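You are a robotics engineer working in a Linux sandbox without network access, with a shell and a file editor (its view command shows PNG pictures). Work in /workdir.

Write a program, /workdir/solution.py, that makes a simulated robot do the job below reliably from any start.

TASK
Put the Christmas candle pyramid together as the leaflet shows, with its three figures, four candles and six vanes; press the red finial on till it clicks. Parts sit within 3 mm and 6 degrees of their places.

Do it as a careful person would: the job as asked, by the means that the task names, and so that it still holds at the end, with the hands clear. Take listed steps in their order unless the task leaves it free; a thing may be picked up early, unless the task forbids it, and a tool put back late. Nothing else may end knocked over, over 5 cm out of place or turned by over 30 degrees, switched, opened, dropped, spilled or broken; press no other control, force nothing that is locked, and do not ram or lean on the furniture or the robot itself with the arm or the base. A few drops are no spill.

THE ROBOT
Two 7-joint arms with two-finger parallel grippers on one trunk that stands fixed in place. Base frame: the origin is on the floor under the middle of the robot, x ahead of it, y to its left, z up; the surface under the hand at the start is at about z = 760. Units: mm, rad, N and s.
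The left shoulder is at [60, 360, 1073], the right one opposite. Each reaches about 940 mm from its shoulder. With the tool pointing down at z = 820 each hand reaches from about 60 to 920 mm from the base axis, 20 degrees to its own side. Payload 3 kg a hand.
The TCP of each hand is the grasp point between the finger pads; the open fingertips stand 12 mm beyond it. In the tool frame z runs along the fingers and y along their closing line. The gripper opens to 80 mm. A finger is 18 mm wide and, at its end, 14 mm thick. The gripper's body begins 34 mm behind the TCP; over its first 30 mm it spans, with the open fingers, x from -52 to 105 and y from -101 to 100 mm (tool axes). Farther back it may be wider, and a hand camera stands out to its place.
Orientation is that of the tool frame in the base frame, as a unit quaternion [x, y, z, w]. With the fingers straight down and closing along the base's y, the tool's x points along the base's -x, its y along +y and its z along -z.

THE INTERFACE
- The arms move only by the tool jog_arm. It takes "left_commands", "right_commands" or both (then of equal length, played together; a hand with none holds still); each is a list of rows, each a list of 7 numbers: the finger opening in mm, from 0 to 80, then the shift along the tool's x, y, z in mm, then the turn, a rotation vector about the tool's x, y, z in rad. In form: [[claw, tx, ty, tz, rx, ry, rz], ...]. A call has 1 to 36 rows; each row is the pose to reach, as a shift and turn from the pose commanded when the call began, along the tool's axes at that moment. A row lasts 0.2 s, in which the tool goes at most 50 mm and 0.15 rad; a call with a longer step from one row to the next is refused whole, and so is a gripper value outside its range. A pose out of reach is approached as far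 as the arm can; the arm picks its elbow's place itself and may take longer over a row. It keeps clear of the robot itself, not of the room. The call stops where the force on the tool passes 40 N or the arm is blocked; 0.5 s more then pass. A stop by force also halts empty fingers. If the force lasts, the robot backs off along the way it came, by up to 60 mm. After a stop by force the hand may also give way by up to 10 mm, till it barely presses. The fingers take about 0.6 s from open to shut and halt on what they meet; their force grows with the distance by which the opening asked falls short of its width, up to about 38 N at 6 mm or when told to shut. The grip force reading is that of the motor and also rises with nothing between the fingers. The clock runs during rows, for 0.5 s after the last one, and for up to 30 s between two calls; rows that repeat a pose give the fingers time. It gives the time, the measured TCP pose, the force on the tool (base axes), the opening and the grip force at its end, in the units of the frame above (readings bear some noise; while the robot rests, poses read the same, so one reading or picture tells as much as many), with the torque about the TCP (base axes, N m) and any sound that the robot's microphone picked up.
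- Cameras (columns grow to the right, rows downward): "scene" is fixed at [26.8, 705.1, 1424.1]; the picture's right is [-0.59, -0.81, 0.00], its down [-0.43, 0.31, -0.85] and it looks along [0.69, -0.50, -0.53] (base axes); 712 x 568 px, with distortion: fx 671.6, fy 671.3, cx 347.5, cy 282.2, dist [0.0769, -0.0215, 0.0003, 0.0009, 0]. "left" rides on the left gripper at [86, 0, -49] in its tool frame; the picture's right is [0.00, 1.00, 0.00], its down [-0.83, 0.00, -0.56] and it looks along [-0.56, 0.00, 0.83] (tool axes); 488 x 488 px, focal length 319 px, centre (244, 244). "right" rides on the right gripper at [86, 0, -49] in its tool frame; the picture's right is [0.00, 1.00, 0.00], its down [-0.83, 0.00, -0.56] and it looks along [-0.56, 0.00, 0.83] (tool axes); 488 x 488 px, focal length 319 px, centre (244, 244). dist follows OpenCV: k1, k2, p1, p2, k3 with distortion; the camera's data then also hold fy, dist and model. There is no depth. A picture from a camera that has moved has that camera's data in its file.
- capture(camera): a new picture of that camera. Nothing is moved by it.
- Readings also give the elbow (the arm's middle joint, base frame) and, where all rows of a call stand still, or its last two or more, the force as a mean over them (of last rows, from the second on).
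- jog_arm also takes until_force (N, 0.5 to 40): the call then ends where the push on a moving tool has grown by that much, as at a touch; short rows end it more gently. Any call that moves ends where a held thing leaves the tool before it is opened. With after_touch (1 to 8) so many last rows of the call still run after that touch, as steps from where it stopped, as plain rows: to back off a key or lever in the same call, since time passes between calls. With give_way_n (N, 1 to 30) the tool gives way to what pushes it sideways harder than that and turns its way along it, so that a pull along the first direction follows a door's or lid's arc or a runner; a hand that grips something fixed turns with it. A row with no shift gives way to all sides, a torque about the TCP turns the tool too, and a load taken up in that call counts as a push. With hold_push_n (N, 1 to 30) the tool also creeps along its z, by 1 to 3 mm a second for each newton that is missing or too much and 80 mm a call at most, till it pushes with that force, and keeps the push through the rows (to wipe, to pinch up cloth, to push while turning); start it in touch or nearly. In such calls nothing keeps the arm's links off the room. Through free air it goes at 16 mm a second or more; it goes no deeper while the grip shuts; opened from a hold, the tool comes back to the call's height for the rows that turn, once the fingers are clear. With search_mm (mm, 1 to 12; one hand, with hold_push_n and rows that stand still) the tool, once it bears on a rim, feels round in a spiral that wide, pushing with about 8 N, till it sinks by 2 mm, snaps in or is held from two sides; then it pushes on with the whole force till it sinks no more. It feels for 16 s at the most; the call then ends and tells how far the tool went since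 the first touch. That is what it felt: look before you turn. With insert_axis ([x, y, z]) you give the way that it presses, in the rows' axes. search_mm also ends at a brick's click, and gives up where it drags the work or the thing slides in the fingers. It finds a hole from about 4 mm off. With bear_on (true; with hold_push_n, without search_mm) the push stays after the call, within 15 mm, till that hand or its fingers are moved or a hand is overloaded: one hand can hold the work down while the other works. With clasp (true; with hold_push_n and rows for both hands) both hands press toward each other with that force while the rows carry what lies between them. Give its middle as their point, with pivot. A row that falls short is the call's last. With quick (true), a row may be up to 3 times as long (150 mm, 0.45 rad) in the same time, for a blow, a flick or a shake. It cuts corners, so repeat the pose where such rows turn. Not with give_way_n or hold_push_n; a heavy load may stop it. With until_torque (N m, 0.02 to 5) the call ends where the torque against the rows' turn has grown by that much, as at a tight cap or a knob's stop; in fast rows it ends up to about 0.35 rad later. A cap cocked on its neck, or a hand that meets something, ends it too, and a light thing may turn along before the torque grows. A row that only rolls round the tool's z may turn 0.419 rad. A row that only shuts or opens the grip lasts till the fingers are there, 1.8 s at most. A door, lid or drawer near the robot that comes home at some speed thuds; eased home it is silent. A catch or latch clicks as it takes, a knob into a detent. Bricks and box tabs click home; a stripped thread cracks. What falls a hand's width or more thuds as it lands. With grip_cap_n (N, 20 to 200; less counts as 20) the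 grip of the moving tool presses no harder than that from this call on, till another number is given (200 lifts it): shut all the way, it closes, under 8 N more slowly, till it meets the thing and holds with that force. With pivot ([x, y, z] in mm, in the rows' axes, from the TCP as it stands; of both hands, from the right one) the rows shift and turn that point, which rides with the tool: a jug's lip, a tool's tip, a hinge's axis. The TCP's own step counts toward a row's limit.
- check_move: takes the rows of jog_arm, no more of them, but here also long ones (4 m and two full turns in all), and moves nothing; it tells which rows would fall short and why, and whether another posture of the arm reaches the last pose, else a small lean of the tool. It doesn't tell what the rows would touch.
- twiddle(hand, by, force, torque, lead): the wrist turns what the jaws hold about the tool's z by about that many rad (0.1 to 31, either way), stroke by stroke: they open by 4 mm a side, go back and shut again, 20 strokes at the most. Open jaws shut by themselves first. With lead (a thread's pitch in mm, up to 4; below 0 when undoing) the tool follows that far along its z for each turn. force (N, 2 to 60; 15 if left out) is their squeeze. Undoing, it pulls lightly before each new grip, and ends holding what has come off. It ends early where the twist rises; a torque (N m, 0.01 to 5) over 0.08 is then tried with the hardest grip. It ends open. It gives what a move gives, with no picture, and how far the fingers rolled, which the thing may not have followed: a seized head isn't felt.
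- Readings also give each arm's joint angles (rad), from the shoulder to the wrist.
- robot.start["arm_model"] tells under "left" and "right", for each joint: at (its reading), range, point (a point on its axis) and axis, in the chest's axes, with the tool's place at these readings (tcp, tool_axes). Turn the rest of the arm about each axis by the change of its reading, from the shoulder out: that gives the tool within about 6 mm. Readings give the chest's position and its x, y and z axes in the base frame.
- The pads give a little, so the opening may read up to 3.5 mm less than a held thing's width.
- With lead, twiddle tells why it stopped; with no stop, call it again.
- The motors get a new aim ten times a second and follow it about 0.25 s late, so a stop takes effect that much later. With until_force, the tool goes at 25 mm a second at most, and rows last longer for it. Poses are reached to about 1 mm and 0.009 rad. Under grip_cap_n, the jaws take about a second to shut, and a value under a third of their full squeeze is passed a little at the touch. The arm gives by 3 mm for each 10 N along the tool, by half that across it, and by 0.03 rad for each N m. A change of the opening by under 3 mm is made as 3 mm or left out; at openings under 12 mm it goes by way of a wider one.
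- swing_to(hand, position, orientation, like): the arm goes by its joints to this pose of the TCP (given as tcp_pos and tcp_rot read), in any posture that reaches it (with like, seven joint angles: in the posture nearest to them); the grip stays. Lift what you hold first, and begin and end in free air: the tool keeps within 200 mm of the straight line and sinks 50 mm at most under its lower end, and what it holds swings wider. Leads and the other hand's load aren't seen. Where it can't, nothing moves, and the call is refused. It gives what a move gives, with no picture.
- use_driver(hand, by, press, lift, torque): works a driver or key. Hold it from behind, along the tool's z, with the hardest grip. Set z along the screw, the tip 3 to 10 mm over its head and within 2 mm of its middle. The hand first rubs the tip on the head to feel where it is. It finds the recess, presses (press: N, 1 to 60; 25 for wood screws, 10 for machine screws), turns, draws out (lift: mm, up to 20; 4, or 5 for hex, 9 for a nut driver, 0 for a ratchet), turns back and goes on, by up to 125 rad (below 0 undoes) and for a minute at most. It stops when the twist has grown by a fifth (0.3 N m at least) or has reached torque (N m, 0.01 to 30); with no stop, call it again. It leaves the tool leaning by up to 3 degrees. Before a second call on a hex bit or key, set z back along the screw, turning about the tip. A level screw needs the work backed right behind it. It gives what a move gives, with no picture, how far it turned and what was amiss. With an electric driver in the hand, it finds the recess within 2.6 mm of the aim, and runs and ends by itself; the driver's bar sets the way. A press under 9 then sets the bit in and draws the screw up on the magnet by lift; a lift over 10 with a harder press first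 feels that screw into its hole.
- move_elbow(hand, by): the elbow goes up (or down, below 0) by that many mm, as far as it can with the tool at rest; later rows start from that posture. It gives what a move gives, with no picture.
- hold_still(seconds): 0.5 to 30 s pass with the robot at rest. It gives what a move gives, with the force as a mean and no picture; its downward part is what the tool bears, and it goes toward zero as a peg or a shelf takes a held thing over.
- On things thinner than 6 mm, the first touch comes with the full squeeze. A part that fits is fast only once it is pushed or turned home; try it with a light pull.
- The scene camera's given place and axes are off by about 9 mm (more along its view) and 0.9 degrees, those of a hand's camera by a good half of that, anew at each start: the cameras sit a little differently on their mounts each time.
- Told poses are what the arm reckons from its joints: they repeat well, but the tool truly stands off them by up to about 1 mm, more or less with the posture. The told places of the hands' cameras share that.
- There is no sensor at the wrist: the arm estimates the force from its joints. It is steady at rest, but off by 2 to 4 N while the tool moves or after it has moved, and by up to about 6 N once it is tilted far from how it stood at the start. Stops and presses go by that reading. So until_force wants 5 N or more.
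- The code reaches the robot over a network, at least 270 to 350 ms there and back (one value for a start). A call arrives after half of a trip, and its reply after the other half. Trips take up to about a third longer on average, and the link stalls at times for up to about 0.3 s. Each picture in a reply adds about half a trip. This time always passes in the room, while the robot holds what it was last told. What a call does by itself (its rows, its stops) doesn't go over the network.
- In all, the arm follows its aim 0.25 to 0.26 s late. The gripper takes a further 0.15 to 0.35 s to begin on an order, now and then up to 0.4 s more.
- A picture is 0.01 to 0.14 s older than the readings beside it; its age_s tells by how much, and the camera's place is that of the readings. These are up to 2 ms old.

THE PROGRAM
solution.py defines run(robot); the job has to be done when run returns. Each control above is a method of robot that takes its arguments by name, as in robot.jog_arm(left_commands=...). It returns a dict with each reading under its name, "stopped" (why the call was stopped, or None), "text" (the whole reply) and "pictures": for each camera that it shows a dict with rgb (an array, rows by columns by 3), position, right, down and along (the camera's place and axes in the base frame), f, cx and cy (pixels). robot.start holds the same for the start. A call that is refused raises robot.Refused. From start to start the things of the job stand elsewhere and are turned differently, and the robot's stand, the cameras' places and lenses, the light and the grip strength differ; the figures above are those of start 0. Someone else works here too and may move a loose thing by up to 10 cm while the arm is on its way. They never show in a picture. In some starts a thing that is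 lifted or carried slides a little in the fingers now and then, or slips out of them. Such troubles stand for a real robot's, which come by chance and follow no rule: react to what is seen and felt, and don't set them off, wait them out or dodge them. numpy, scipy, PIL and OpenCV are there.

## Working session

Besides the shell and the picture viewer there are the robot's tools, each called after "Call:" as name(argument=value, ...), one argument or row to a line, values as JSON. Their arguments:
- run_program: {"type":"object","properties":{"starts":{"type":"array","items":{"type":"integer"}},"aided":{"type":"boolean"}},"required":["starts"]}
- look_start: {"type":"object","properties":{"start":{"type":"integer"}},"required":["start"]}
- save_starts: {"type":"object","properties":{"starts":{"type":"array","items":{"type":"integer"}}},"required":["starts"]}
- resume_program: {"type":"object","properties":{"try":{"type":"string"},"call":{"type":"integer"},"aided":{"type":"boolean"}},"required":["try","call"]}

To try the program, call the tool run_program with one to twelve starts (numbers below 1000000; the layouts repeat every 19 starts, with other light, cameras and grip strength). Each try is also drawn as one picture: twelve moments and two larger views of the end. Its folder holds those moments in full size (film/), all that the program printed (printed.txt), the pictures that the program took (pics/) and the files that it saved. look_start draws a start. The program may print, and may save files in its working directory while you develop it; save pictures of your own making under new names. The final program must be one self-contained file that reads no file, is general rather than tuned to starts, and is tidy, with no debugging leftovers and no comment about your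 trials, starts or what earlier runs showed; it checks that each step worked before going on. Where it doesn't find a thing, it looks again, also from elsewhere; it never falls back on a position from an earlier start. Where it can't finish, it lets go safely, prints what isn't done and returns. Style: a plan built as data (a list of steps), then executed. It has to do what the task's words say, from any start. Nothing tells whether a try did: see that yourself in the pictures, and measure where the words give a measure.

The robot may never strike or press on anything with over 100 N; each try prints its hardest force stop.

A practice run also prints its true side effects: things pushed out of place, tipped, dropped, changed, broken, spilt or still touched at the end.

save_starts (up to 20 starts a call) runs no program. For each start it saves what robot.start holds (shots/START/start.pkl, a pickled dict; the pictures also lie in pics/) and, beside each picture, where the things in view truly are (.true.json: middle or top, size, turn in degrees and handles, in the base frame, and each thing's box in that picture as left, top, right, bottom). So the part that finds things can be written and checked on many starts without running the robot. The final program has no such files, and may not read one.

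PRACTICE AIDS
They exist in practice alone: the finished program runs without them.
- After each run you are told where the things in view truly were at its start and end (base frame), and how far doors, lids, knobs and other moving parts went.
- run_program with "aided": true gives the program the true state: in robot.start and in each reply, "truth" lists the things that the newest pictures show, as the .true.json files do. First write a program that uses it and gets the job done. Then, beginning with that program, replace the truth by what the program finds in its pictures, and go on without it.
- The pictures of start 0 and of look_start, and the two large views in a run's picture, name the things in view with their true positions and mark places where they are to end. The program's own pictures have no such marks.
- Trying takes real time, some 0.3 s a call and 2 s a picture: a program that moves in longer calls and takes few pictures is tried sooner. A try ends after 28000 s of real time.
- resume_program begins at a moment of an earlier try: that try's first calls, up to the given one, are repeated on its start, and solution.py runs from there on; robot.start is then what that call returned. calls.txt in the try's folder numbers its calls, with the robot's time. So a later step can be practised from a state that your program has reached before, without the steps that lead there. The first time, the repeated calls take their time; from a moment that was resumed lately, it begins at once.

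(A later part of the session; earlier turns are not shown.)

Call:
run_program(
  starts=[38,40,43,45,47,48,49,50,51,52,54,55],
)

```text
start 38: the program ran to its end; ended at 143 s after 68 calls; force stops 0; side effects: none; picture: runs/022_start38/film.png
truly, at the start (base frame, mm): pyramid base middle [770.0, 120.0, 776.0], turned -90.0 degrees; pyramid turntable middle [700.0, 350.0, 785.0], turned -90.0 degrees; pyramid spindle middle [848.0, 513.0, 874.0], turned -90.0 degrees; little bear middle [791.0, 492.0, 786.0], turned -11.0 degrees; little spruce middle [571.0, 406.0, 793.0], turned -41.0 degrees; little spruce middle [711.0, 443.0, 803.0], turned -23.0 degrees; turned pillar middle [848.0, 557.0, 849.0], turned -90.0 degrees; turned pillar middle [848.0, 469.0, 849.0], turned -90.0 degrees; cross beam middle [636.0, -262.0, 776.0], turned 107.0 degrees; pyramid candle middle [848.0, 425.0, 807.0], turned -90.0 degrees; pyramid candle middle [848.0, 381.0, 807.0], turned -90.0 degrees; pyramid candle middle [848.0, 337.0, 807.0], turned -90.0 degrees; pyramid candle middle [848.0, 293.0, 807.0], turned -90.0 degrees; rotor hub middle [630.0, -90.0, 783.0], turned -82.0 degrees; rotor vane middle [814.0, -53.0, 789.0], turned -2.0 degrees; rotor vane middle [813.0, -104.0, 789.0], turned -2.0 degrees
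truly, at the end (base frame, mm): pyramid base middle [770.0, 120.0, 776.0], turned -90.0 degrees; pyramid turntable middle [700.0, 350.0, 785.0], turned -90.0 degrees; pyramid spindle middle [848.0, 513.0, 874.0], turned -90.0 degrees; little bear middle [791.0, 492.0, 786.0], turned -11.0 degrees; little spruce middle [571.0, 406.0, 793.0], turned -41.0 degrees; little spruce middle [711.0, 443.0, 803.0], turned -23.0 degrees; turned pillar middle [848.0, 557.0, 849.0], turned -90.0 degrees; turned pillar middle [848.0, 469.0, 849.0], turned -90.0 degrees; cross beam middle [636.0, -262.0, 776.0], turned 107.0 degrees; pyramid candle middle [848.0, 425.0, 807.0], turned -90.0 degrees; pyramid candle middle [848.0, 381.0, 807.0], turned -90.0 degrees; pyramid candle middle [848.0, 337.0, 807.0], turned -90.0 degrees; pyramid candle middle [848.0, 293.0, 807.0], turned -90.0 degrees; rotor hub middle [630.0, -90.0, 783.0], turned -82.0 degrees; rotor vane middle [814.0, -53.0, 789.0], turned -2.0 degrees; rotor vane middle [813.0, -104.0, 789.0], turned -2.0 degrees
ALL STEPS DONE
calls 68 sim 142.9 real 394 cpu 68

start 40: the program ran to its end; ended at 132 s after 66 calls; force stops 0; side effects: none; picture: runs/022_start40/film.png
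truly, at the start (base frame, mm): pyramid base middle [770.0, 120.0, 776.0], turned -90.0 degrees; pyramid turntable middle [700.0, 350.0, 785.0], turned -90.0 degrees; pyramid spindle middle [848.0, 513.0, 874.0], turned -90.0 degrees; little bear middle [600.0, 351.0, 776.0], turned 56.0 degrees; little spruce middle [660.0, 540.0, 803.0], turned -90.0 degrees; little spruce middle [758.0, 533.0, 803.0], turned 12.0 degrees; turned pillar middle [848.0, 557.0, 849.0], turned -90.0 degrees; turned pillar middle [848.0, 469.0, 849.0], turned -90.0 degrees; cross beam middle [645.0, -240.0, 776.0], turned -90.0 degrees; pyramid candle middle [848.0, 425.0, 807.0], turned -90.0 degrees; pyramid candle middle [848.0, 381.0, 807.0], turned -90.0 degrees; pyramid candle middle [848.0, 337.0, 807.0], turned -90.0 degrees; pyramid candle middle [848.0, 293.0, 807.0], turned -90.0 degrees; rotor hub middle [675.0, -75.0, 783.0], turned -90.0 degrees; rotor vane middle [844.0, -48.0, 779.0], turned 39.0 degrees; rotor vane middle [585.0, 58.0, 772.0], turned 86.0 degrees
truly, at the end (base frame, mm): pyramid base middle [770.0, 120.0, 776.0], turned -90.0 degrees; pyramid turntable middle [700.0, 350.0, 785.0], turned -90.0 degrees; pyramid spindle middle [848.0, 513.0, 874.0], turned -90.0 degrees; little spruce middle [660.0, 540.0, 803.0], turned -90.0 degrees; little spruce middle [758.0, 533.0, 803.0], turned 12.0 degrees; turned pillar middle [848.0, 557.0, 849.0], turned -90.0 degrees; turned pillar middle [848.0, 469.0, 849.0], turned -90.0 degrees; cross beam middle [645.0, -240.0, 776.0], turned -90.0 degrees; pyramid candle middle [848.0, 425.0, 807.0], turned -90.0 degrees; pyramid candle middle [848.0, 381.0, 807.0], turned -90.0 degrees; pyramid candle middle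 [848.0, 337.0, 807.0], turned -90.0 degrees; pyramid candle middle [848.0, 293.0, 807.0], turned -90.0 degrees; rotor hub middle [675.0, -75.0, 783.0], turned -90.0 degrees; rotor vane middle [844.0, -48.0, 779.0], turned 39.0 degrees; rotor vane middle [809.0, -160.0, 789.0], turned 0.0 degrees; rotor vane middle [809.0, -211.0, 789.0], turned 0.0 degrees
ALL STEPS DONE
calls 66 sim 131.6 real 415 cpu 69

start 43: the program ran to its end; ended at 179 s after 79 calls; force stops 0; side effects: none; picture: runs/022_start43/film.png
truly, at the start (base frame, mm): pyramid base middle [770.0, 120.0, 776.0], turned -90.0 degrees; pyramid turntable middle [700.0, 350.0, 785.0], turned -90.0 degrees; pyramid spindle middle [848.0, 513.0, 874.0], turned -90.0 degrees; little bear middle [568.0, 331.0, 776.0], turned -140.0 degrees; little spruce middle [598.0, 393.0, 793.0], turned -169.0 degrees; little spruce middle [707.0, 526.0, 803.0], turned 47.0 degrees; turned pillar middle [848.0, 557.0, 849.0], turned -90.0 degrees; turned pillar middle [848.0, 469.0, 849.0], turned -90.0 degrees; cross beam middle [633.0, -350.0, 776.0], turned 69.0 degrees; pyramid candle middle [848.0, 425.0, 807.0], turned -90.0 degrees; pyramid candle middle [848.0, 381.0, 807.0], turned -90.0 degrees; pyramid candle middle [848.0, 337.0, 807.0], turned -90.0 degrees; pyramid candle middle [848.0, 293.0, 807.0], turned -90.0 degrees; rotor hub middle [691.0, -110.0, 783.0], turned 62.0 degrees; rotor vane middle [583.0, -132.0, 772.0], turned 79.0 degrees; rotor vane middle [835.0, -67.0, 780.0], turned 99.0 degrees
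truly, at the end (base frame, mm): pyramid base middle [770.0, 120.0, 776.0], turned -90.0 degrees; pyramid turntable middle [700.0, 350.0, 785.0], turned -90.0 degrees; pyramid spindle middle [848.0, 513.0, 874.0], turned -90.0 degrees; little bear middle [568.0, 331.0, 776.0], turned -140.0 degrees; little spruce middle [598.0, 393.0, 793.0], turned -169.0 degrees; little spruce middle [707.0, 526.0, 803.0], turned 47.0 degrees; turned pillar middle [848.0, 557.0, 849.0], turned -90.0 degrees; turned pillar middle [848.0, 469.0, 849.0], turned -90.0 degrees; cross beam middle [633.0, -350.0, 776.0], turned 69.0 degrees; pyramid candle middle [848.0, 425.0, 807.0], turned -90.0 degrees; pyramid candle middle [848.0, 381.0, 807.0], turned -90.0 degrees; pyramid candle middle [848.0, 337.0, 807.0], turned -90.0 degrees; pyramid candle middle [848.0, 293.0, 807.0], turned -90.0 degrees; rotor hub middle [691.0, -110.0, 783.0], turned 62.0 degrees; rotor vane middle [583.0, -132.0, 772.0], turned 79.0 degrees; rotor vane middle [835.0, -67.0, 780.0], turned 99.0 degrees
ALL STEPS DONE
calls 79 sim 177.8 real 425 cpu 84

start 45: the program ran to its end; ended at 121 s after 62 calls; force stops 0; side effects: none; picture: runs/022_start45/film.png
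truly, at the start (base frame, mm): pyramid base middle [770.0, 120.0, 776.0], turned -90.0 degrees; pyramid turntable middle [700.0, 350.0, 785.0], turned -90.0 degrees; pyramid spindle middle [848.0, 513.0, 874.0], turned -90.0 degrees; little bear middle [566.0, 276.0, 776.0], turned -65.0 degrees; little spruce middle [806.0, 419.0, 803.0], turned 131.0 degrees; little spruce middle [744.0, 532.0, 803.0], turned 159.0 degrees; turned pillar middle [848.0, 557.0, 849.0], turned -90.0 degrees; turned pillar middle [848.0, 469.0, 849.0], turned -90.0 degrees; cross beam middle [645.0, -240.0, 776.0], turned -90.0 degrees; pyramid candle middle [848.0, 425.0, 807.0], turned -90.0 degrees; pyramid candle middle [848.0, 381.0, 807.0], turned -90.0 degrees; pyramid candle middle [848.0, 337.0, 807.0], turned -90.0 degrees; pyramid candle middle [848.0, 293.0, 807.0], turned -90.0 degrees; rotor hub middle [593.0, -72.0, 780.0], turned -59.0 degrees; rotor vane middle [809.0, -58.0, 789.0], turned 0.0 degrees; rotor vane middle [708.0, -151.0, 780.0], turned -116.0 degrees
truly, at the end (base frame, mm): pyramid base middle [770.0, 120.0, 776.0], turned -90.0 degrees; pyramid turntable middle [700.0, 350.0, 785.0], turned -90.0 degrees; pyramid spindle middle [848.0, 513.0, 874.0], turned -90.0 degrees; little bear middle [566.0, 276.0, 776.0], turned -65.0 degrees; little spruce middle [806.0, 419.0, 803.0], turned 131.0 degrees; little spruce middle [744.0, 532.0, 803.0], turned 159.0 degrees; turned pillar middle [848.0, 557.0, 849.0], turned -90.0 degrees; turned pillar middle [848.0, 469.0, 849.0], turned -90.0 degrees; cross beam middle [645.0, -240.0, 776.0], turned -90.0 degrees; pyramid candle middle [848.0, 425.0, 807.0], turned -90.0 degrees; pyramid candle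 middle [848.0, 381.0, 807.0], turned -90.0 degrees; pyramid candle middle [848.0, 337.0, 807.0], turned -90.0 degrees; pyramid candle middle [848.0, 293.0, 807.0], turned -90.0 degrees; rotor hub middle [593.0, -72.0, 780.0], turned -59.0 degrees; rotor vane middle [809.0, -58.0, 789.0], turned 0.0 degrees; rotor vane middle [708.0, -151.0, 780.0], turned -116.0 degrees
ALL STEPS DONE
calls 62 sim 120.6 real 389 cpu 67

start 47: the program ran to its end; ended at 126 s after 65 calls; force stops 0; side effects: none; picture: runs/022_start47/film.png
truly, at the start (base frame, mm): pyramid base middle [770.0, -30.0, 776.0], turned -90.0 degrees; pyramid turntable middle [700.0, 200.0, 785.0], turned -90.0 degrees; pyramid spindle middle [848.0, 363.0, 874.0], turned -90.0 degrees; little bear middle [737.0, 389.0, 786.0], turned -125.0 degrees; little spruce middle [710.0, 313.0, 803.0], turned -47.0 degrees; little spruce middle [812.0, 275.0, 803.0], turned -103.0 degrees; turned pillar middle [848.0, 407.0, 849.0], turned -90.0 degrees; turned pillar middle [848.0, 319.0, 849.0], turned -90.0 degrees; cross beam middle [622.0, -452.0, 776.0], turned -93.0 degrees; pyramid candle middle [848.0, 275.0, 807.0], turned -90.0 degrees; pyramid candle middle [848.0, 231.0, 807.0], turned -90.0 degrees; pyramid candle middle [848.0, 187.0, 807.0], turned -90.0 degrees; pyramid candle middle [848.0, 143.0, 807.0], turned -90.0 degrees; rotor hub middle [598.0, -218.0, 780.0], turned -159.0 degrees; rotor vane middle [809.0, -208.0, 789.0], turned 0.0 degrees; rotor vane middle [809.0, -259.0, 789.0], turned 0.0 degrees
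truly, at the end (base frame, mm): pyramid base middle [770.0, -30.0, 776.0], turned -90.0 degrees; pyramid turntable middle [700.0, 200.0, 785.0], turned -90.0 degrees; pyramid spindle middle [848.0, 363.0, 874.0], turned -90.0 degrees; little bear middle [737.0, 389.0, 786.0], turned -125.0 degrees; little spruce middle [710.0, 313.0, 803.0], turned -47.0 degrees; little spruce middle [812.0, 275.0, 803.0], turned -103.0 degrees; turned pillar middle [848.0, 407.0, 849.0], turned -90.0 degrees; turned pillar middle [848.0, 319.0, 849.0], turned -90.0 degrees; cross beam middle [622.0, -452.0, 776.0], turned -93.0 degrees; pyramid candle middle [848.0, 275.0, 807.0], turned -90.0 degrees; pyramid candle middle [848.0, 231.0, 807.0], turned -90.0 degrees; pyramid candle middle [848.0, 187.0, 807.0], turned -90.0 degrees; pyramid candle middle [848.0, 143.0, 807.0], turned -90.0 degrees; rotor hub middle [598.0, -218.0, 780.0], turned -159.0 degrees; rotor vane middle [809.0, -208.0, 789.0], turned 0.0 degrees; rotor vane middle [809.0, -259.0, 789.0], turned 0.0 degrees
ALL STEPS DONE
calls 65 sim 125.9 real 426 cpu 67

start 48: the program ran to its end; ended at 134 s after 71 calls; force stops 0; side effects: none; picture: runs/022_start48/film.png
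truly, at the start (base frame, mm): pyramid base middle [770.0, 20.0, 776.0], turned -90.0 degrees; pyramid turntable middle [700.0, 250.0, 785.0], turned -90.0 degrees; pyramid spindle middle [848.0, 413.0, 874.0], turned -90.0 degrees; little bear middle [707.0, 343.0, 786.0], turned 164.0 degrees; little spruce middle [717.0, 410.0, 803.0], turned -134.0 degrees; little spruce middle [793.0, 327.0, 803.0], turned -105.0 degrees; turned pillar middle [848.0, 457.0, 849.0], turned -90.0 degrees; turned pillar middle [848.0, 369.0, 849.0], turned -90.0 degrees; cross beam middle [650.0, -364.0, 776.0], turned -91.0 degrees; pyramid candle middle [848.0, 325.0, 807.0], turned -90.0 degrees; pyramid candle middle [848.0, 281.0, 807.0], turned -90.0 degrees; pyramid candle middle [848.0, 237.0, 807.0], turned -90.0 degrees; pyramid candle middle [848.0, 193.0, 807.0], turned -90.0 degrees; rotor hub middle [683.0, -199.0, 783.0], turned -91.0 degrees; rotor vane middle [817.0, -184.0, 789.0], turned -1.0 degrees; rotor vane middle [577.0, -204.0, 772.0], turned 95.0 degrees
truly, at the end (base frame, mm): pyramid base middle [770.0, 20.0, 776.0], turned -90.0 degrees; pyramid turntable middle [700.0, 250.0, 785.0], turned -90.0 degrees; pyramid spindle middle [848.0, 413.0, 874.0], turned -90.0 degrees; little bear middle [707.0, 343.0, 786.0], turned 164.0 degrees; little spruce middle [717.0, 410.0, 803.0], turned -134.0 degrees; little spruce middle [793.0, 327.0, 803.0], turned -105.0 degrees; turned pillar middle [848.0, 457.0, 849.0], turned -90.0 degrees; turned pillar middle [848.0, 369.0, 849.0], turned -90.0 degrees; cross beam middle [650.0, -364.0, 776.0], turned -91.0 degrees; pyramid candle middle [848.0, 325.0, 807.0], turned -90.0 degrees; pyramid candle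 middle [848.0, 281.0, 807.0], turned -90.0 degrees; pyramid candle middle [848.0, 237.0, 807.0], turned -90.0 degrees; pyramid candle middle [848.0, 193.0, 807.0], turned -90.0 degrees; rotor hub middle [683.0, -199.0, 783.0], turned -91.0 degrees; rotor vane middle [817.0, -184.0, 789.0], turned -1.0 degrees; rotor vane middle [577.0, -204.0, 772.0], turned 95.0 degrees
ALL STEPS DONE
calls 71 sim 133.6 real 394 cpu 73

start 49: the program ran to its end; ended at 121 s after 66 calls; force stops 0; side effects: none; picture: runs/022_start49/film.png
truly, at the start (base frame, mm): pyramid base middle [770.0, 20.0, 776.0], turned -90.0 degrees; pyramid turntable middle [700.0, 250.0, 785.0], turned -90.0 degrees; pyramid spindle middle [848.0, 413.0, 874.0], turned -90.0 degrees; little bear middle [716.0, 373.0, 786.0], turned 30.0 degrees; little spruce middle [790.0, 424.0, 803.0], turned 74.0 degrees; little spruce middle [601.0, 150.0, 793.0], turned 79.0 degrees; turned pillar middle [848.0, 457.0, 849.0], turned -90.0 degrees; turned pillar middle [848.0, 369.0, 849.0], turned -90.0 degrees; cross beam middle [655.0, -434.0, 776.0], turned -121.0 degrees; pyramid candle middle [848.0, 325.0, 807.0], turned -90.0 degrees; pyramid candle middle [848.0, 281.0, 807.0], turned -90.0 degrees; pyramid candle middle [848.0, 237.0, 807.0], turned -90.0 degrees; pyramid candle middle [848.0, 193.0, 807.0], turned -90.0 degrees; rotor hub middle [680.0, -274.0, 783.0], turned 77.0 degrees; rotor vane middle [587.0, -64.0, 772.0], turned -129.0 degrees; rotor vane middle [826.0, -160.0, 783.0], turned -55.0 degrees
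truly, at the end (base frame, mm): pyramid base middle [770.0, 20.0, 776.0], turned -90.0 degrees; pyramid turntable middle [700.0, 250.0, 785.0], turned -90.0 degrees; pyramid spindle middle [848.0, 413.0, 874.0], turned -90.0 degrees; little bear middle [716.0, 373.0, 786.0], turned 30.0 degrees; little spruce middle [790.0, 424.0, 803.0], turned 74.0 degrees; little spruce middle [601.0, 150.0, 793.0], turned 79.0 degrees; turned pillar middle [848.0, 457.0, 849.0], turned -90.0 degrees; turned pillar middle [848.0, 369.0, 849.0], turned -90.0 degrees; cross beam middle [655.0, -434.0, 776.0], turned -121.0 degrees; pyramid candle middle [848.0, 325.0, 807.0], turned -90.0 degrees; pyramid candle middle [848.0, 281.0, 807.0], turned -90.0 degrees; pyramid candle middle [848.0, 237.0, 807.0], turned -90.0 degrees; pyramid candle middle [848.0, 193.0, 807.0], turned -90.0 degrees; rotor hub middle [680.0, -274.0, 783.0], turned 77.0 degrees; rotor vane middle [587.0, -64.0, 772.0], turned -129.0 degrees; rotor vane middle [826.0, -160.0, 783.0], turned -55.0 degrees
ALL STEPS DONE
calls 66 sim 120.8 real 301 cpu 64

start 50: the program ran to its end; ended at 131 s after 71 calls; force stops 0; side effects: none; picture: runs/022_start50/film.png
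truly, at the start (base frame, mm): pyramid base middle [770.0, 70.0, 776.0], turned -90.0 degrees; pyramid turntable middle [700.0, 300.0, 785.0], turned -90.0 degrees; pyramid spindle middle [848.0, 463.0, 874.0], turned -90.0 degrees; little bear middle [695.0, 395.0, 786.0], turned 41.0 degrees; little spruce middle [801.0, 412.0, 803.0], turned -128.0 degrees; little spruce middle [793.0, 357.0, 803.0], turned -10.0 degrees; turned pillar middle [848.0, 507.0, 849.0], turned -90.0 degrees; turned pillar middle [848.0, 419.0, 849.0], turned -90.0 degrees; cross beam middle [645.0, -325.0, 776.0], turned -87.0 degrees; pyramid candle middle [848.0, 375.0, 807.0], turned -90.0 degrees; pyramid candle middle [848.0, 331.0, 807.0], turned -90.0 degrees; pyramid candle middle [848.0, 287.0, 807.0], turned -90.0 degrees; pyramid candle middle [848.0, 243.0, 807.0], turned -90.0 degrees; rotor hub middle [608.0, -149.0, 783.0], turned -156.0 degrees; rotor vane middle [606.0, 14.0, 772.0], turned -56.0 degrees; rotor vane middle [801.0, -185.0, 789.0], turned 3.0 degrees
truly, at the end (base frame, mm): pyramid base middle [770.0, 70.0, 776.0], turned -90.0 degrees; pyramid turntable middle [700.0, 300.0, 785.0], turned -90.0 degrees; pyramid spindle middle [848.0, 463.0, 874.0], turned -90.0 degrees; little bear middle [695.0, 395.0, 786.0], turned 41.0 degrees; little spruce middle [801.0, 412.0, 803.0], turned -128.0 degrees; little spruce middle [793.0, 357.0, 803.0], turned -10.0 degrees; turned pillar middle [848.0, 507.0, 849.0], turned -90.0 degrees; turned pillar middle [848.0, 419.0, 849.0], turned -90.0 degrees; cross beam middle [645.0, -325.0, 776.0], turned -87.0 degrees; pyramid candle middle [848.0, 375.0, 807.0], turned -90.0 degrees; pyramid candle middle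 [848.0, 331.0, 807.0], turned -90.0 degrees; pyramid candle middle [848.0, 287.0, 807.0], turned -90.0 degrees; pyramid candle middle [848.0, 243.0, 807.0], turned -90.0 degrees; rotor hub middle [608.0, -149.0, 783.0], turned -156.0 degrees; rotor vane middle [606.0, 14.0, 772.0], turned -56.0 degrees; rotor vane middle [801.0, -185.0, 789.0], turned 3.0 degrees
ALL STEPS DONE
calls 71 sim 130.5 real 324 cpu 67

start 51: the program ran to its end; ended at 118 s after 62 calls; force stops 0; side effects: none; picture: runs/022_start51/film.png
truly, at the start (base frame, mm): pyramid base middle [770.0, 20.0, 776.0], turned -90.0 degrees; pyramid turntable middle [700.0, 250.0, 785.0], turned -90.0 degrees; pyramid spindle middle [848.0, 413.0, 874.0], turned -90.0 degrees; little bear middle [785.0, 395.0, 786.0], turned 81.0 degrees; little spruce middle [592.0, 272.0, 793.0], turned -82.0 degrees; little spruce middle [672.0, 420.0, 803.0], turned -165.0 degrees; turned pillar middle [848.0, 457.0, 849.0], turned -90.0 degrees; turned pillar middle [848.0, 369.0, 849.0], turned -90.0 degrees; cross beam middle [643.0, -440.0, 776.0], turned -138.0 degrees; pyramid candle middle [848.0, 325.0, 807.0], turned -90.0 degrees; pyramid candle middle [848.0, 281.0, 807.0], turned -90.0 degrees; pyramid candle middle [848.0, 237.0, 807.0], turned -90.0 degrees; pyramid candle middle [848.0, 193.0, 807.0], turned -90.0 degrees; rotor hub middle [594.0, -21.0, 773.0], turned -6.0 degrees; rotor vane middle [644.0, -201.0, 780.0], turned 31.0 degrees; rotor vane middle [783.0, -182.0, 780.0], turned -113.0 degrees
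truly, at the end (base frame, mm): pyramid base middle [770.0, 20.0, 776.0], turned -90.0 degrees; pyramid turntable middle [700.0, 250.0, 785.0], turned -90.0 degrees; pyramid spindle middle [848.0, 413.0, 874.0], turned -90.0 degrees; little bear middle [785.0, 395.0, 786.0], turned 81.0 degrees; little spruce middle [672.0, 420.0, 803.0], turned -165.0 degrees; turned pillar middle [848.0, 457.0, 849.0], turned -90.0 degrees; turned pillar middle [848.0, 369.0, 849.0], turned -90.0 degrees; cross beam middle [643.0, -440.0, 776.0], turned -138.0 degrees; pyramid candle middle [848.0, 325.0, 807.0], turned -90.0 degrees; pyramid candle middle [848.0, 281.0, 807.0], turned -90.0 degrees; pyramid candle middle [848.0, 237.0, 807.0], turned -90.0 degrees; pyramid candle middle [848.0, 193.0, 807.0], turned -90.0 degrees; rotor hub middle [594.0, -21.0, 773.0], turned -6.0 degrees; rotor vane middle [644.0, -201.0, 780.0], turned 31.0 degrees; rotor vane middle [783.0, -182.0, 780.0], turned -113.0 degrees; rotor vane middle [795.0, -252.0, 789.0], turned 3.0 degrees
ALL STEPS DONE
calls 62 sim 118.2 real 423 cpu 70

start 52: the program ran to its end; ended at 174 s after 73 calls; force stops 0; side effects: none; picture: runs/022_start52/film.png
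truly, at the start (base frame, mm): pyramid base middle [770.0, 120.0, 776.0], turned -90.0 degrees; pyramid turntable middle [700.0, 350.0, 785.0], turned -90.0 degrees; pyramid spindle middle [848.0, 513.0, 874.0], turned -90.0 degrees; little bear middle [690.0, 455.0, 786.0], turned 155.0 degrees; little spruce middle [566.0, 323.0, 793.0], turned 36.0 degrees; little spruce middle [802.0, 497.0, 803.0], turned -28.0 degrees; turned pillar middle [848.0, 557.0, 849.0], turned -90.0 degrees; turned pillar middle [848.0, 469.0, 849.0], turned -90.0 degrees; cross beam middle [603.0, -312.0, 776.0], turned 93.0 degrees; pyramid candle middle [848.0, 425.0, 807.0], turned -90.0 degrees; pyramid candle middle [848.0, 381.0, 807.0], turned -90.0 degrees; pyramid candle middle [848.0, 337.0, 807.0], turned -90.0 degrees; pyramid candle middle [848.0, 293.0, 807.0], turned -90.0 degrees; rotor hub middle [663.0, -63.0, 783.0], turned -8.0 degrees; rotor vane middle [793.0, -58.0, 789.0], turned 0.0 degrees; rotor vane middle [818.0, -160.0, 782.0], turned 168.0 degrees
truly, at the end (base frame, mm): pyramid base middle [770.0, 120.0, 776.0], turned -90.0 degrees; pyramid turntable middle [700.0, 350.0, 785.0], turned -90.0 degrees; pyramid spindle middle [848.0, 513.0, 874.0], turned -90.0 degrees; little bear middle [690.0, 455.0, 786.0], turned 155.0 degrees; little spruce middle [566.0, 323.0, 793.0], turned 36.0 degrees; little spruce middle [802.0, 497.0, 803.0], turned -28.0 degrees; turned pillar middle [848.0, 557.0, 849.0], turned -90.0 degrees; turned pillar middle [848.0, 469.0, 849.0], turned -90.0 degrees; cross beam middle [603.0, -312.0, 776.0], turned 93.0 degrees; pyramid candle middle [848.0, 425.0, 807.0], turned -90.0 degrees; pyramid candle middle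 [848.0, 381.0, 807.0], turned -90.0 degrees; pyramid candle middle [848.0, 337.0, 807.0], turned -90.0 degrees; pyramid candle middle [848.0, 293.0, 807.0], turned -90.0 degrees; rotor hub middle [663.0, -63.0, 783.0], turned -8.0 degrees; rotor vane middle [793.0, -58.0, 789.0], turned 0.0 degrees; rotor vane middle [818.0, -160.0, 782.0], turned 168.0 degrees
ALL STEPS DONE
calls 73 sim 173.1 real 431 cpu 77

start 54: the program ran to its end; ended at 122 s after 64 calls; force stops 0; side effects: none; picture: runs/022_start54/film.png
truly, at the start (base frame, mm): pyramid base middle [770.0, 20.0, 776.0], turned -90.0 degrees; pyramid turntable middle [700.0, 250.0, 785.0], turned -90.0 degrees; pyramid spindle middle [848.0, 413.0, 874.0], turned -90.0 degrees; little bear middle [586.0, 338.0, 776.0], turned 63.0 degrees; little spruce middle [713.0, 347.0, 803.0], turned 148.0 degrees; little spruce middle [809.0, 427.0, 803.0], turned -176.0 degrees; turned pillar middle [848.0, 457.0, 849.0], turned -90.0 degrees; turned pillar middle [848.0, 369.0, 849.0], turned -90.0 degrees; cross beam middle [649.0, -346.0, 776.0], turned -87.0 degrees; pyramid candle middle [848.0, 325.0, 807.0], turned -90.0 degrees; pyramid candle middle [848.0, 281.0, 807.0], turned -90.0 degrees; pyramid candle middle [848.0, 237.0, 807.0], turned -90.0 degrees; pyramid candle middle [848.0, 193.0, 807.0], turned -90.0 degrees; rotor hub middle [648.0, -176.0, 783.0], turned 32.0 degrees; rotor vane middle [802.0, -154.0, 789.0], turned 3.0 degrees; rotor vane middle [805.0, -205.0, 789.0], turned 3.0 degrees
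truly, at the end (base frame, mm): pyramid base middle [770.0, 20.0, 776.0], turned -90.0 degrees; pyramid turntable middle [700.0, 250.0, 785.0], turned -90.0 degrees; pyramid spindle middle [848.0, 413.0, 874.0], turned -90.0 degrees; little bear middle [586.0, 338.0, 776.0], turned 63.0 degrees; little spruce middle [713.0, 347.0, 803.0], turned 148.0 degrees; little spruce middle [809.0, 427.0, 803.0], turned -176.0 degrees; turned pillar middle [848.0, 457.0, 849.0], turned -90.0 degrees; turned pillar middle [848.0, 369.0, 849.0], turned -90.0 degrees; cross beam middle [649.0, -346.0, 776.0], turned -87.0 degrees; pyramid candle middle [848.0, 325.0, 807.0], turned -90.0 degrees; pyramid candle middle [848.0, 281.0, 807.0], turned -90.0 degrees; pyramid candle middle [848.0, 237.0, 807.0], turned -90.0 degrees; pyramid candle middle [848.0, 193.0, 807.0], turned -90.0 degrees; rotor hub middle [648.0, -176.0, 783.0], turned 32.0 degrees; rotor vane middle [802.0, -154.0, 789.0], turned 3.0 degrees; rotor vane middle [805.0, -205.0, 789.0], turned 3.0 degrees
ALL STEPS DONE
calls 64 sim 122.2 real 425 cpu 67

start 55: the program ran to its end; ended at 203 s after 85 calls; force stops 0; side effects: none; picture: runs/022_start55/film.png
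truly, at the start (base frame, mm): pyramid base middle [770.0, 120.0, 776.0], turned -90.0 degrees; pyramid turntable middle [700.0, 350.0, 785.0], turned -90.0 degrees; pyramid spindle middle [848.0, 513.0, 874.0], turned -90.0 degrees; little spruce middle [566.0, 432.0, 793.0], turned -132.0 degrees; little spruce middle [708.0, 494.0, 803.0], turned 169.0 degrees; turned pillar middle [848.0, 557.0, 849.0], turned -90.0 degrees; turned pillar middle [848.0, 469.0, 849.0], turned -90.0 degrees; cross beam middle [645.0, -240.0, 776.0], turned -90.0 degrees; pyramid candle middle [848.0, 425.0, 807.0], turned -90.0 degrees; pyramid candle middle [848.0, 381.0, 807.0], turned -90.0 degrees; pyramid candle middle [848.0, 337.0, 807.0], turned -90.0 degrees; pyramid candle middle [848.0, 293.0, 807.0], turned -90.0 degrees; rotor hub middle [592.0, -67.0, 779.0], turned -73.0 degrees; rotor vane middle [809.0, -58.0, 789.0], turned 0.0 degrees; rotor vane middle [809.0, -109.0, 789.0], turned 0.0 degrees; rotor vane middle [809.0, -160.0, 789.0], turned 0.0 degrees
truly, at the end (base frame, mm): pyramid base middle [770.0, 120.0, 776.0], turned -90.0 degrees; pyramid turntable middle [700.0, 350.0, 785.0], turned -90.0 degrees; pyramid spindle middle [848.0, 513.0, 874.0], turned -90.0 degrees; little bear middle [598.0, 306.0, 776.0], turned 141.0 degrees; little spruce middle [566.0, 432.0, 793.0], turned -132.0 degrees; little spruce middle [708.0, 494.0, 803.0], turned 169.0 degrees; turned pillar middle [848.0, 557.0, 849.0], turned -90.0 degrees; turned pillar middle [848.0, 469.0, 849.0], turned -90.0 degrees; cross beam middle [645.0, -240.0, 776.0], turned -90.0 degrees; pyramid candle middle [848.0, 425.0, 807.0], turned -90.0 degrees; pyramid candle middle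 [848.0, 381.0, 807.0], turned -90.0 degrees; pyramid candle middle [848.0, 337.0, 807.0], turned -90.0 degrees; pyramid candle middle [848.0, 293.0, 807.0], turned -90.0 degrees; rotor hub middle [592.0, -67.0, 779.0], turned -73.0 degrees; rotor vane middle [809.0, -58.0, 789.0], turned 0.0 degrees; rotor vane middle [809.0, -109.0, 789.0], turned 0.0 degrees
ALL STEPS DONE
calls 85 sim 202.0 real 516 cpu 84
```

```bash
cd /workdir; for d in runs/022_*; do echo $d; grep seek $d/log.txt | cut -c12-260; done
```

```text
runs/022_start38
 seek leaflet [('1.07', [996, 150, 892], 0)]
 seek mat [('0.72', [750, -179, 765], 0)]
 seek vane rack [('0.84', [773, -180, 778], 0)]
 seek hub [('1.02', [629, -90, 783], 0)]
 seek beam [('1.01', [635, -262, 776], 0)]
 seek vane [('1.06', [810, -156, 787], 3), ('1.04', [809, -207, 787], 2), ('1.02', [814, -53, 787], 2), ('0.98', [880, -279, 777], 75), ('0.96', [812, -105, 787], 2), ('0.93', [792, -374, 770], 62)]
 seek finial [('1.10', [861, -337, 779], 90)]
 seek mat [('1.00', [750, 425, 765], 0)]
 seek pin rack [('0.81', [848, 427, 777], 0)]
 seek turntable [('1.17', [700, 350, 785], 0)]
 seek candle [('1.02', [848, 292, 812], 0), ('0.95', [848, 336, 812], 1), ('0.92', [848, 425, 812], 1), ('0.92', [848, 380, 812], 0)]
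 seek pillar [('0.95', [848, 557, 849], 0), ('0.84', [848, 469, 849], 0)]
 seek spindle [('1.12', [848, 512, 874], 0)]
 seek spruce [('1.03', [571, 406, 793], 0), ('0.95', [711, 443, 803], 1)]
 seek bear [('0.84', [791, 492, 786], 1)]
runs/022_start40
 seek leaflet [('1.13', [987, 122, 892], 0)]
 seek mat [('0.92', [750, -185, 765], 0)]
 seek vane rack [('0.97', [771, -185, 778], 0)]
 seek hub [('1.08', [675, -75, 783], 0)]
 seek beam [('1.12', [645, -241, 776], 0)]
 seek vane [('1.11', [845, -49, 780], 74), ('1.10', [809, -211, 787], 2), ('1.08', [840, -403, 773], 150), ('1.07', [585, 57, 773], 90), ('1.03', [809, -160, 787], 2), ('1.02', [715, -219, 781], 75)]
 seek finial [('1.14', [685, -312, 780], 90)]
 seek mat [('1.00', [750, 425, 765], 0)]
 seek pin rack [('0.87', [848, 428, 777], 0)]
 seek turntable [('1.14', [700, 351, 785], 0)]
 seek candle [('0.99', [848, 382, 812], 0), ('0.96', [848, 294, 812], 0), ('0.95', [848, 426, 812], 0), ('0.92', [848, 338, 812], 1)]
 seek pillar [('1.04', [848, 558, 849], 0), ('0.87', [848, 470, 849], 0)]
 seek spindle [('1.07', [848, 514, 874], 0)]
 seek spruce [('1.02', [758, 534, 803], 0), ('1.00', [660, 540, 803], 0)]
 seek bear [('0.87', [599, 351, 776], 1)]
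runs/022_start43
 seek leaflet [('1.13', [983, 152, 892], 0)]
 seek mat [('0.80', [748, -184, 765], 0)]
 seek vane rack [('0.87', [771, -185, 778], 0)]
 seek hub [('0.87', [690, -110, 783], 0)]
 seek beam [('0.91', [631, -349, 775], 6)]
 seek vane [('0.97', [583, -131, 773], 91), ('0.92', [808, -261, 787], 2), ('0.88', [756, -341, 777], 74), ('0.86', [808, -160, 787], 3), ('0.81', [899, -306, 775], 81), ('1.00', [834, -66, 781], 72)]
 seek finial [('1.05', [733, -207, 779], 91)]
 seek mat [('1.03', [751, 425, 765], 0)]
 seek pin rack [('0.93', [849, 427, 777], 0)]
 seek turntable [('1.22', [700, 350, 785], 0)]
 seek candle [('0.91', [848, 293, 812], 0), ('0.90', [848, 337, 812], 0), ('0.88', [848, 425, 812], 0), ('0.88', [848, 381, 812], 0)]
 seek pillar [('1.09', [848, 557, 849], 0), ('0.77', [848, 469, 849], 0)]
 seek spindle [('1.12', [848, 513, 874], 0)]
 seek spruce [('1.06', [707, 526, 803], 0), ('1.03', [599, 393, 793], 0)]
 seek bear [('0.83', [568, 331, 776], 1)]
runs/022_start45
 seek leaflet [('1.03', [982, 129, 892], 0)]
 seek mat [('0.90', [749, -185, 765], 0)]
 seek vane rack [('0.92', [772, -184, 778], 0)]
 seek hub [('0.85', [592, -72, 779], 9)]
 seek beam [('1.00', [644, -240, 776], 0)]
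 seek vane [('1.05', [808, -210, 787], 3), ('1.00', [706, -151, 780], 75), ('0.98', [808, -160, 787], 2), ('0.98', [727, -349, 777], 75), ('0.97', [809, -57, 787], 2), ('0.95', [828, -373, 771], 74)]
 seek finial [('0.99', [825, -280, 780], 89)]
 seek mat [('1.07', [750, 426, 765], 0)]
 seek pin rack [('0.78', [848, 424, 777], 0)]
 seek turntable [('1.19', [700, 350, 785], 0)]
 seek candle [('1.04', [848, 426, 812], 0), ('0.98', [848, 294, 812], 1), ('0.97', [848, 382, 812], 0), ('0.95', [848, 338, 812], 0)]
 seek pillar [('0.91', [849, 557, 849], 0), ('0.88', [849, 469, 849], 0)]
 seek spindle [('1.08', [848, 513, 874], 0)]
 seek spruce [('1.05', [807, 419, 803], 0), ('0.97', [745, 532, 803], 0)]
 seek bear [('0.93', [566, 276, 776], 1)]
runs/022_start47
 seek leaflet [('1.13', [986, 5, 892], 0)]
 seek mat [('0.75', [750, -335, 765], 0)]
 seek vane rack [('0.88', [772, -336, 778], 0)]
 seek hub [('0.98', [597, -218, 780], 10)]
 seek beam [('1.09', [622, -452, 776], 1)]
 seek vane [('1.04', [826, -395, 780], 75), ('1.02', [809, -521, 777], 91), ('1.01', [809, -208, 787], 2), ('1.00', [708, -507, 776], 89), ('0.98', [809, -310, 787], 2), ('0.95', [809, -259, 787], 2)]
 seek finial [('1.07', [691, -422, 780], 90)]
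 seek mat [('1.07', [751, 275, 765], 0)]
 seek pin rack [('0.90', [849, 277, 777], 0)]
 seek turntable [('1.27', [701, 200, 785], 0)]
 seek candle [('1.00', [849, 231, 812], 0), ('0.98', [848, 142, 812], 0), ('0.97', [849, 187, 812], 0), ('0.93', [849, 275, 812], 1)]
 seek pillar [('1.08', [849, 407, 849], 0), ('0.93', [849, 319, 849], 0)]
 seek spindle [('1.22', [849, 363, 874], 0)]
 seek spruce [('1.03', [711, 313, 803], 0), ('1.02', [813, 275, 803], 0)]
 seek bear [('0.93', [738, 389, 786], 1)]
runs/022_start48
 seek leaflet [('1.12', [992, 24, 892], 0)]
 seek mat [('0.83', [757, -310, 765], 0)]
 seek vane rack [('0.83', [779, -310, 778], 0)]
 seek hub [('1.12', [683, -199, 783], 0)]
 seek beam [('1.07', [651, -364, 776], 1)]
 seek vane [('1.17', [818, -184, 787], 3), ('1.11', [578, -204, 773], 90), ('1.10', [843, -437, 781], 75), ('1.09', [855, -260, 781], 72), ('1.08', [816, -337, 787], 3), ('1.01', [702, -471, 778], 77)]
 seek finial [('1.11', [711, -319, 780], 89)]
 seek mat [('1.04', [750, 325, 765], 0)]
 seek pin rack [('0.95', [848, 323, 777], 0)]
 seek turntable [('1.23', [700, 250, 785], 0)]
 seek candle [('1.03', [848, 325, 812], 0), ('0.95', [848, 282, 812], 0), ('0.94', [849, 237, 812], 0), ('0.91', [848, 194, 812], 0)]
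 seek pillar [('1.02', [848, 457, 849], 0), ('0.80', [848, 369, 849], 0)]
 seek spindle [('1.07', [848, 414, 874], 0)]
 seek spruce [('0.99', [717, 410, 803], 0), ('0.96', [793, 327, 803], 0)]
 seek bear [('0.89', [707, 344, 786], 1)]
runs/022_start49
 seek leaflet [('1.10', [991, 35, 892], 0)]
 seek mat [('0.89', [737, -292, 765], 0)]
 seek vane rack [('0.89', [759, -291, 778], 0)]
 seek hub [('1.01', [679, -274, 783], 0)]
 seek beam [('1.05', [654, -433, 776], 0)]
 seek vane [('1.11', [798, -313, 787], 2), ('1.04', [802, -363, 787], 2), ('1.02', [800, -427, 776], 5), ('1.01', [794, -262, 787], 3), ('0.98', [825, -161, 785], 96), ('0.95', [586, -63, 773], 89)]
 seek finial [('1.01', [872, -282, 779], 90)]
 seek mat [('1.02', [750, 325, 765], 0)]
 seek pin rack [('0.86', [848, 323, 777], 0)]
 seek turntable [('1.19', [700, 250, 785], 0)]
 seek candle [('1.03', [848, 325, 812], 0), ('0.97', [848, 193, 812], 0), ('0.96', [849, 281, 812], 0), ('0.92', [848, 237, 812], 0)]
 seek pillar [('0.90', [848, 457, 849], 0), ('0.76', [848, 369, 849], 0)]
 seek spindle [('1.01', [848, 413, 874], 0)]
 seek spruce [('1.02', [601, 150, 793], 1), ('0.96', [790, 424, 803], 1)]
 seek bear [('0.85', [716, 374, 786], 0)]
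runs/022_start50
 seek leaflet [('1.17', [993, 113, 892], 0)]
 seek mat [('0.79', [747, -264, 765], 0)]
 seek vane rack [('0.68', [642, -270, 778], 0)]
 seek hub [('0.94', [608, -148, 783], 0)]
 seek beam [('0.87', [938, 44, 771], 1)]
 seek vane [('1.15', [761, -265, 786], 41), ('1.07', [711, -409, 772], 41), ('1.00', [605, 14, 772], 90), ('1.00', [823, -418, 775], 79), ('0.98', [715, -177, 781], 76), ('0.91', [802, -185, 787], 3)]
 seek finial [('1.11', [901, -343, 770], 122)]
 seek mat [('0.93', [750, 376, 765], 0)]
 seek pin rack [('0.84', [848, 378, 777], 0)]
 seek turntable [('1.27', [700, 301, 785], 0)]
 seek candle [('0.91', [848, 376, 812], 1), ('0.89', [848, 243, 812], 1), ('0.88', [848, 288, 812], 0), ('0.86', [848, 332, 812], 1)]
 seek pillar [('0.91', [848, 508, 849], 0), ('0.86', [848, 420, 849], 0)]
 seek spindle [('1.19', [848, 464, 874], 0)]
 seek spruce [('0.96', [793, 358, 803], 0), ('0.94', [801, 413, 803], 0)]
 seek bear [('0.88', [694, 395, 786], 0)]
runs/022_start51
 seek leaflet [('1.08', [992, 46, 892], 0)]
 seek mat [('0.99', [738, -281, 765], 0)]
 seek vane rack [('0.96', [760, -279, 778], 0)]
 seek hub [('0.98', [595, -22, 773], 0)]
 seek beam [('1.12', [644, -441, 776], 1)]
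 seek vane [('1.08', [802, -354, 787], 3), ('1.06', [634, -313, 773], 25), ('1.04', [804, -405, 787], 3), ('1.04', [646, -203, 781], 75), ('1.03', [796, -252, 787], 2), ('0.97', [783, -182, 780], 75)]
 seek finial [('1.11', [719, -322, 779], 90)]
 seek mat [('1.03', [751, 324, 765], 0)]
 seek pin rack [('0.83', [849, 322, 777], 0)]
 seek turntable [('1.08', [701, 248, 785], 0)]
 seek candle [('1.00', [849, 323, 812], 0), ('0.97', [849, 191, 812], 0), ('0.95', [849, 236, 812], 1), ('0.94', [849, 279, 812], 1)]
 seek pillar [('0.93', [850, 456, 849], 0), ('0.91', [849, 367, 849], 0)]
 seek spindle [('0.97', [849, 411, 874], 0)]
 seek spruce [('0.96', [593, 271, 793], 1), ('0.94', [673, 419, 803], 1)]
 seek bear [('0.90', [786, 393, 786], 1)]
runs/022_start52
 seek leaflet [('0.92', [974, 172, 892], 0)]
 seek mat [('0.68', [734, -186, 765], 0)]
 seek vane rack [('0.91', [756, -186, 778], 0)]
 seek hub [('0.90', [662, -62, 783], 0)]
 seek beam [('0.91', [603, -312, 776], 0)]
 seek vane [('0.93', [692, -381, 771], 73), ('0.92', [792, -310, 781], 73), ('0.91', [793, -58, 787], 3), ('0.87', [818, -160, 783], 89), ('0.82', [602, -163, 780], 72), ('0.79', [902, -258, 771], 74)]
 seek finial [('0.99', [801, -229, 779], 90)]
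 seek mat [('0.96', [749, 425, 765], 0)]
 seek pin rack [('0.72', [848, 422, 777], 0)]
 seek turntable [('1.03', [699, 349, 785], 0)]
 seek candle [('0.95', [849, 423, 812], 1), ('0.89', [848, 292, 812], 0), ('0.84', [849, 380, 812], 1), ('0.84', [848, 336, 812], 1)]
 seek pillar [('0.80', [848, 556, 849], 0), ('0.77', [848, 468, 849], 0)]
 seek spindle [('0.99', [848, 512, 874], 0)]
 seek spruce [('0.94', [565, 323, 793], 0), ('0.86', [802, 496, 803], 0)]
 seek bear [('0.76', [689, 455, 786], 1)]
runs/022_start54
 seek leaflet [('1.09', [988, 47, 892], 0)]
 seek mat [('0.89', [750, -284, 765], 0)]
 seek vane rack [('0.83', [772, -283, 778], 0)]
 seek hub [('0.99', [648, -176, 783], 0)]
 seek beam [('1.08', [648, -345, 777], 0)]
 seek vane [('1.07', [740, -465, 776], 90), ('1.04', [811, -306, 787], 2), ('0.99', [819, -461, 776], 91), ('0.97', [802, -154, 787], 2), ('0.97', [612, -15, 773], 90), ('0.95', [805, -204, 787], 2)]
 seek finial [('1.12', [731, -371, 780], 88)]
 seek mat [('1.07', [750, 325, 765], 0)]
 seek pin rack [('0.90', [848, 327, 777], 0)]
 seek turntable [('1.16', [700, 250, 785], 0)]
 seek candle [('1.05', [848, 281, 812], 0), ('0.99', [847, 193, 812], 0), ('0.97', [848, 326, 812], 0), ('0.97', [847, 237, 812], 0)]
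 seek pillar [('1.01', [848, 457, 849], 0), ('0.88', [848, 369, 849], 0)]
 seek spindle [('1.09', [848, 414, 874], 0)]
 seek spruce [('1.01', [809, 427, 803], 0), ('0.98', [713, 347, 803], 0)]
 seek bear [('0.89', [586, 338, 776], 1)]
runs/022_start55
 seek leaflet [('1.01', [998, 132, 892], 0)]
 seek mat [('0.86', [749, -184, 765], 0)]
 seek vane rack [('0.79', [771, -184, 778], 0)]
 seek hub [('0.81', [590, -67, 780], 9)]
 seek beam [('0.99', [644, -239, 776], 0)]
 seek vane [('1.04', [808, -159, 787], 3), ('1.00', [808, -108, 787], 3), ('0.98', [807, -57, 787], 2), ('0.96', [808, -261, 787], 3), ('0.96', [725, -348, 773], 72), ('0.91', [808, -210, 787], 2)]
 seek finial [('0.98', [896, -268, 770], 89)]
 seek mat [('0.99', [750, 424, 765], 0)]
 seek pin rack [('0.86', [849, 426, 777], 0)]
 seek turntable [('1.11', [700, 349, 785], 0)]
 seek candle [('0.83', [847, 292, 812], 1), ('0.82', [845, 336, 812], 2), ('0.80', [847, 380, 812], 2), ('0.78', [848, 424, 812], 2)]
 seek pillar [('1.01', [849, 557, 849], 0), ('0.79', [848, 468, 849], 0)]
 seek spindle [('1.08', [848, 512, 874], 0)]
 seek spruce [('1.02', [566, 431, 793], 0), ('0.92', [708, 493, 803], 0)]
 seek bear [('0.79', [598, 305, 776], 2)]
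```

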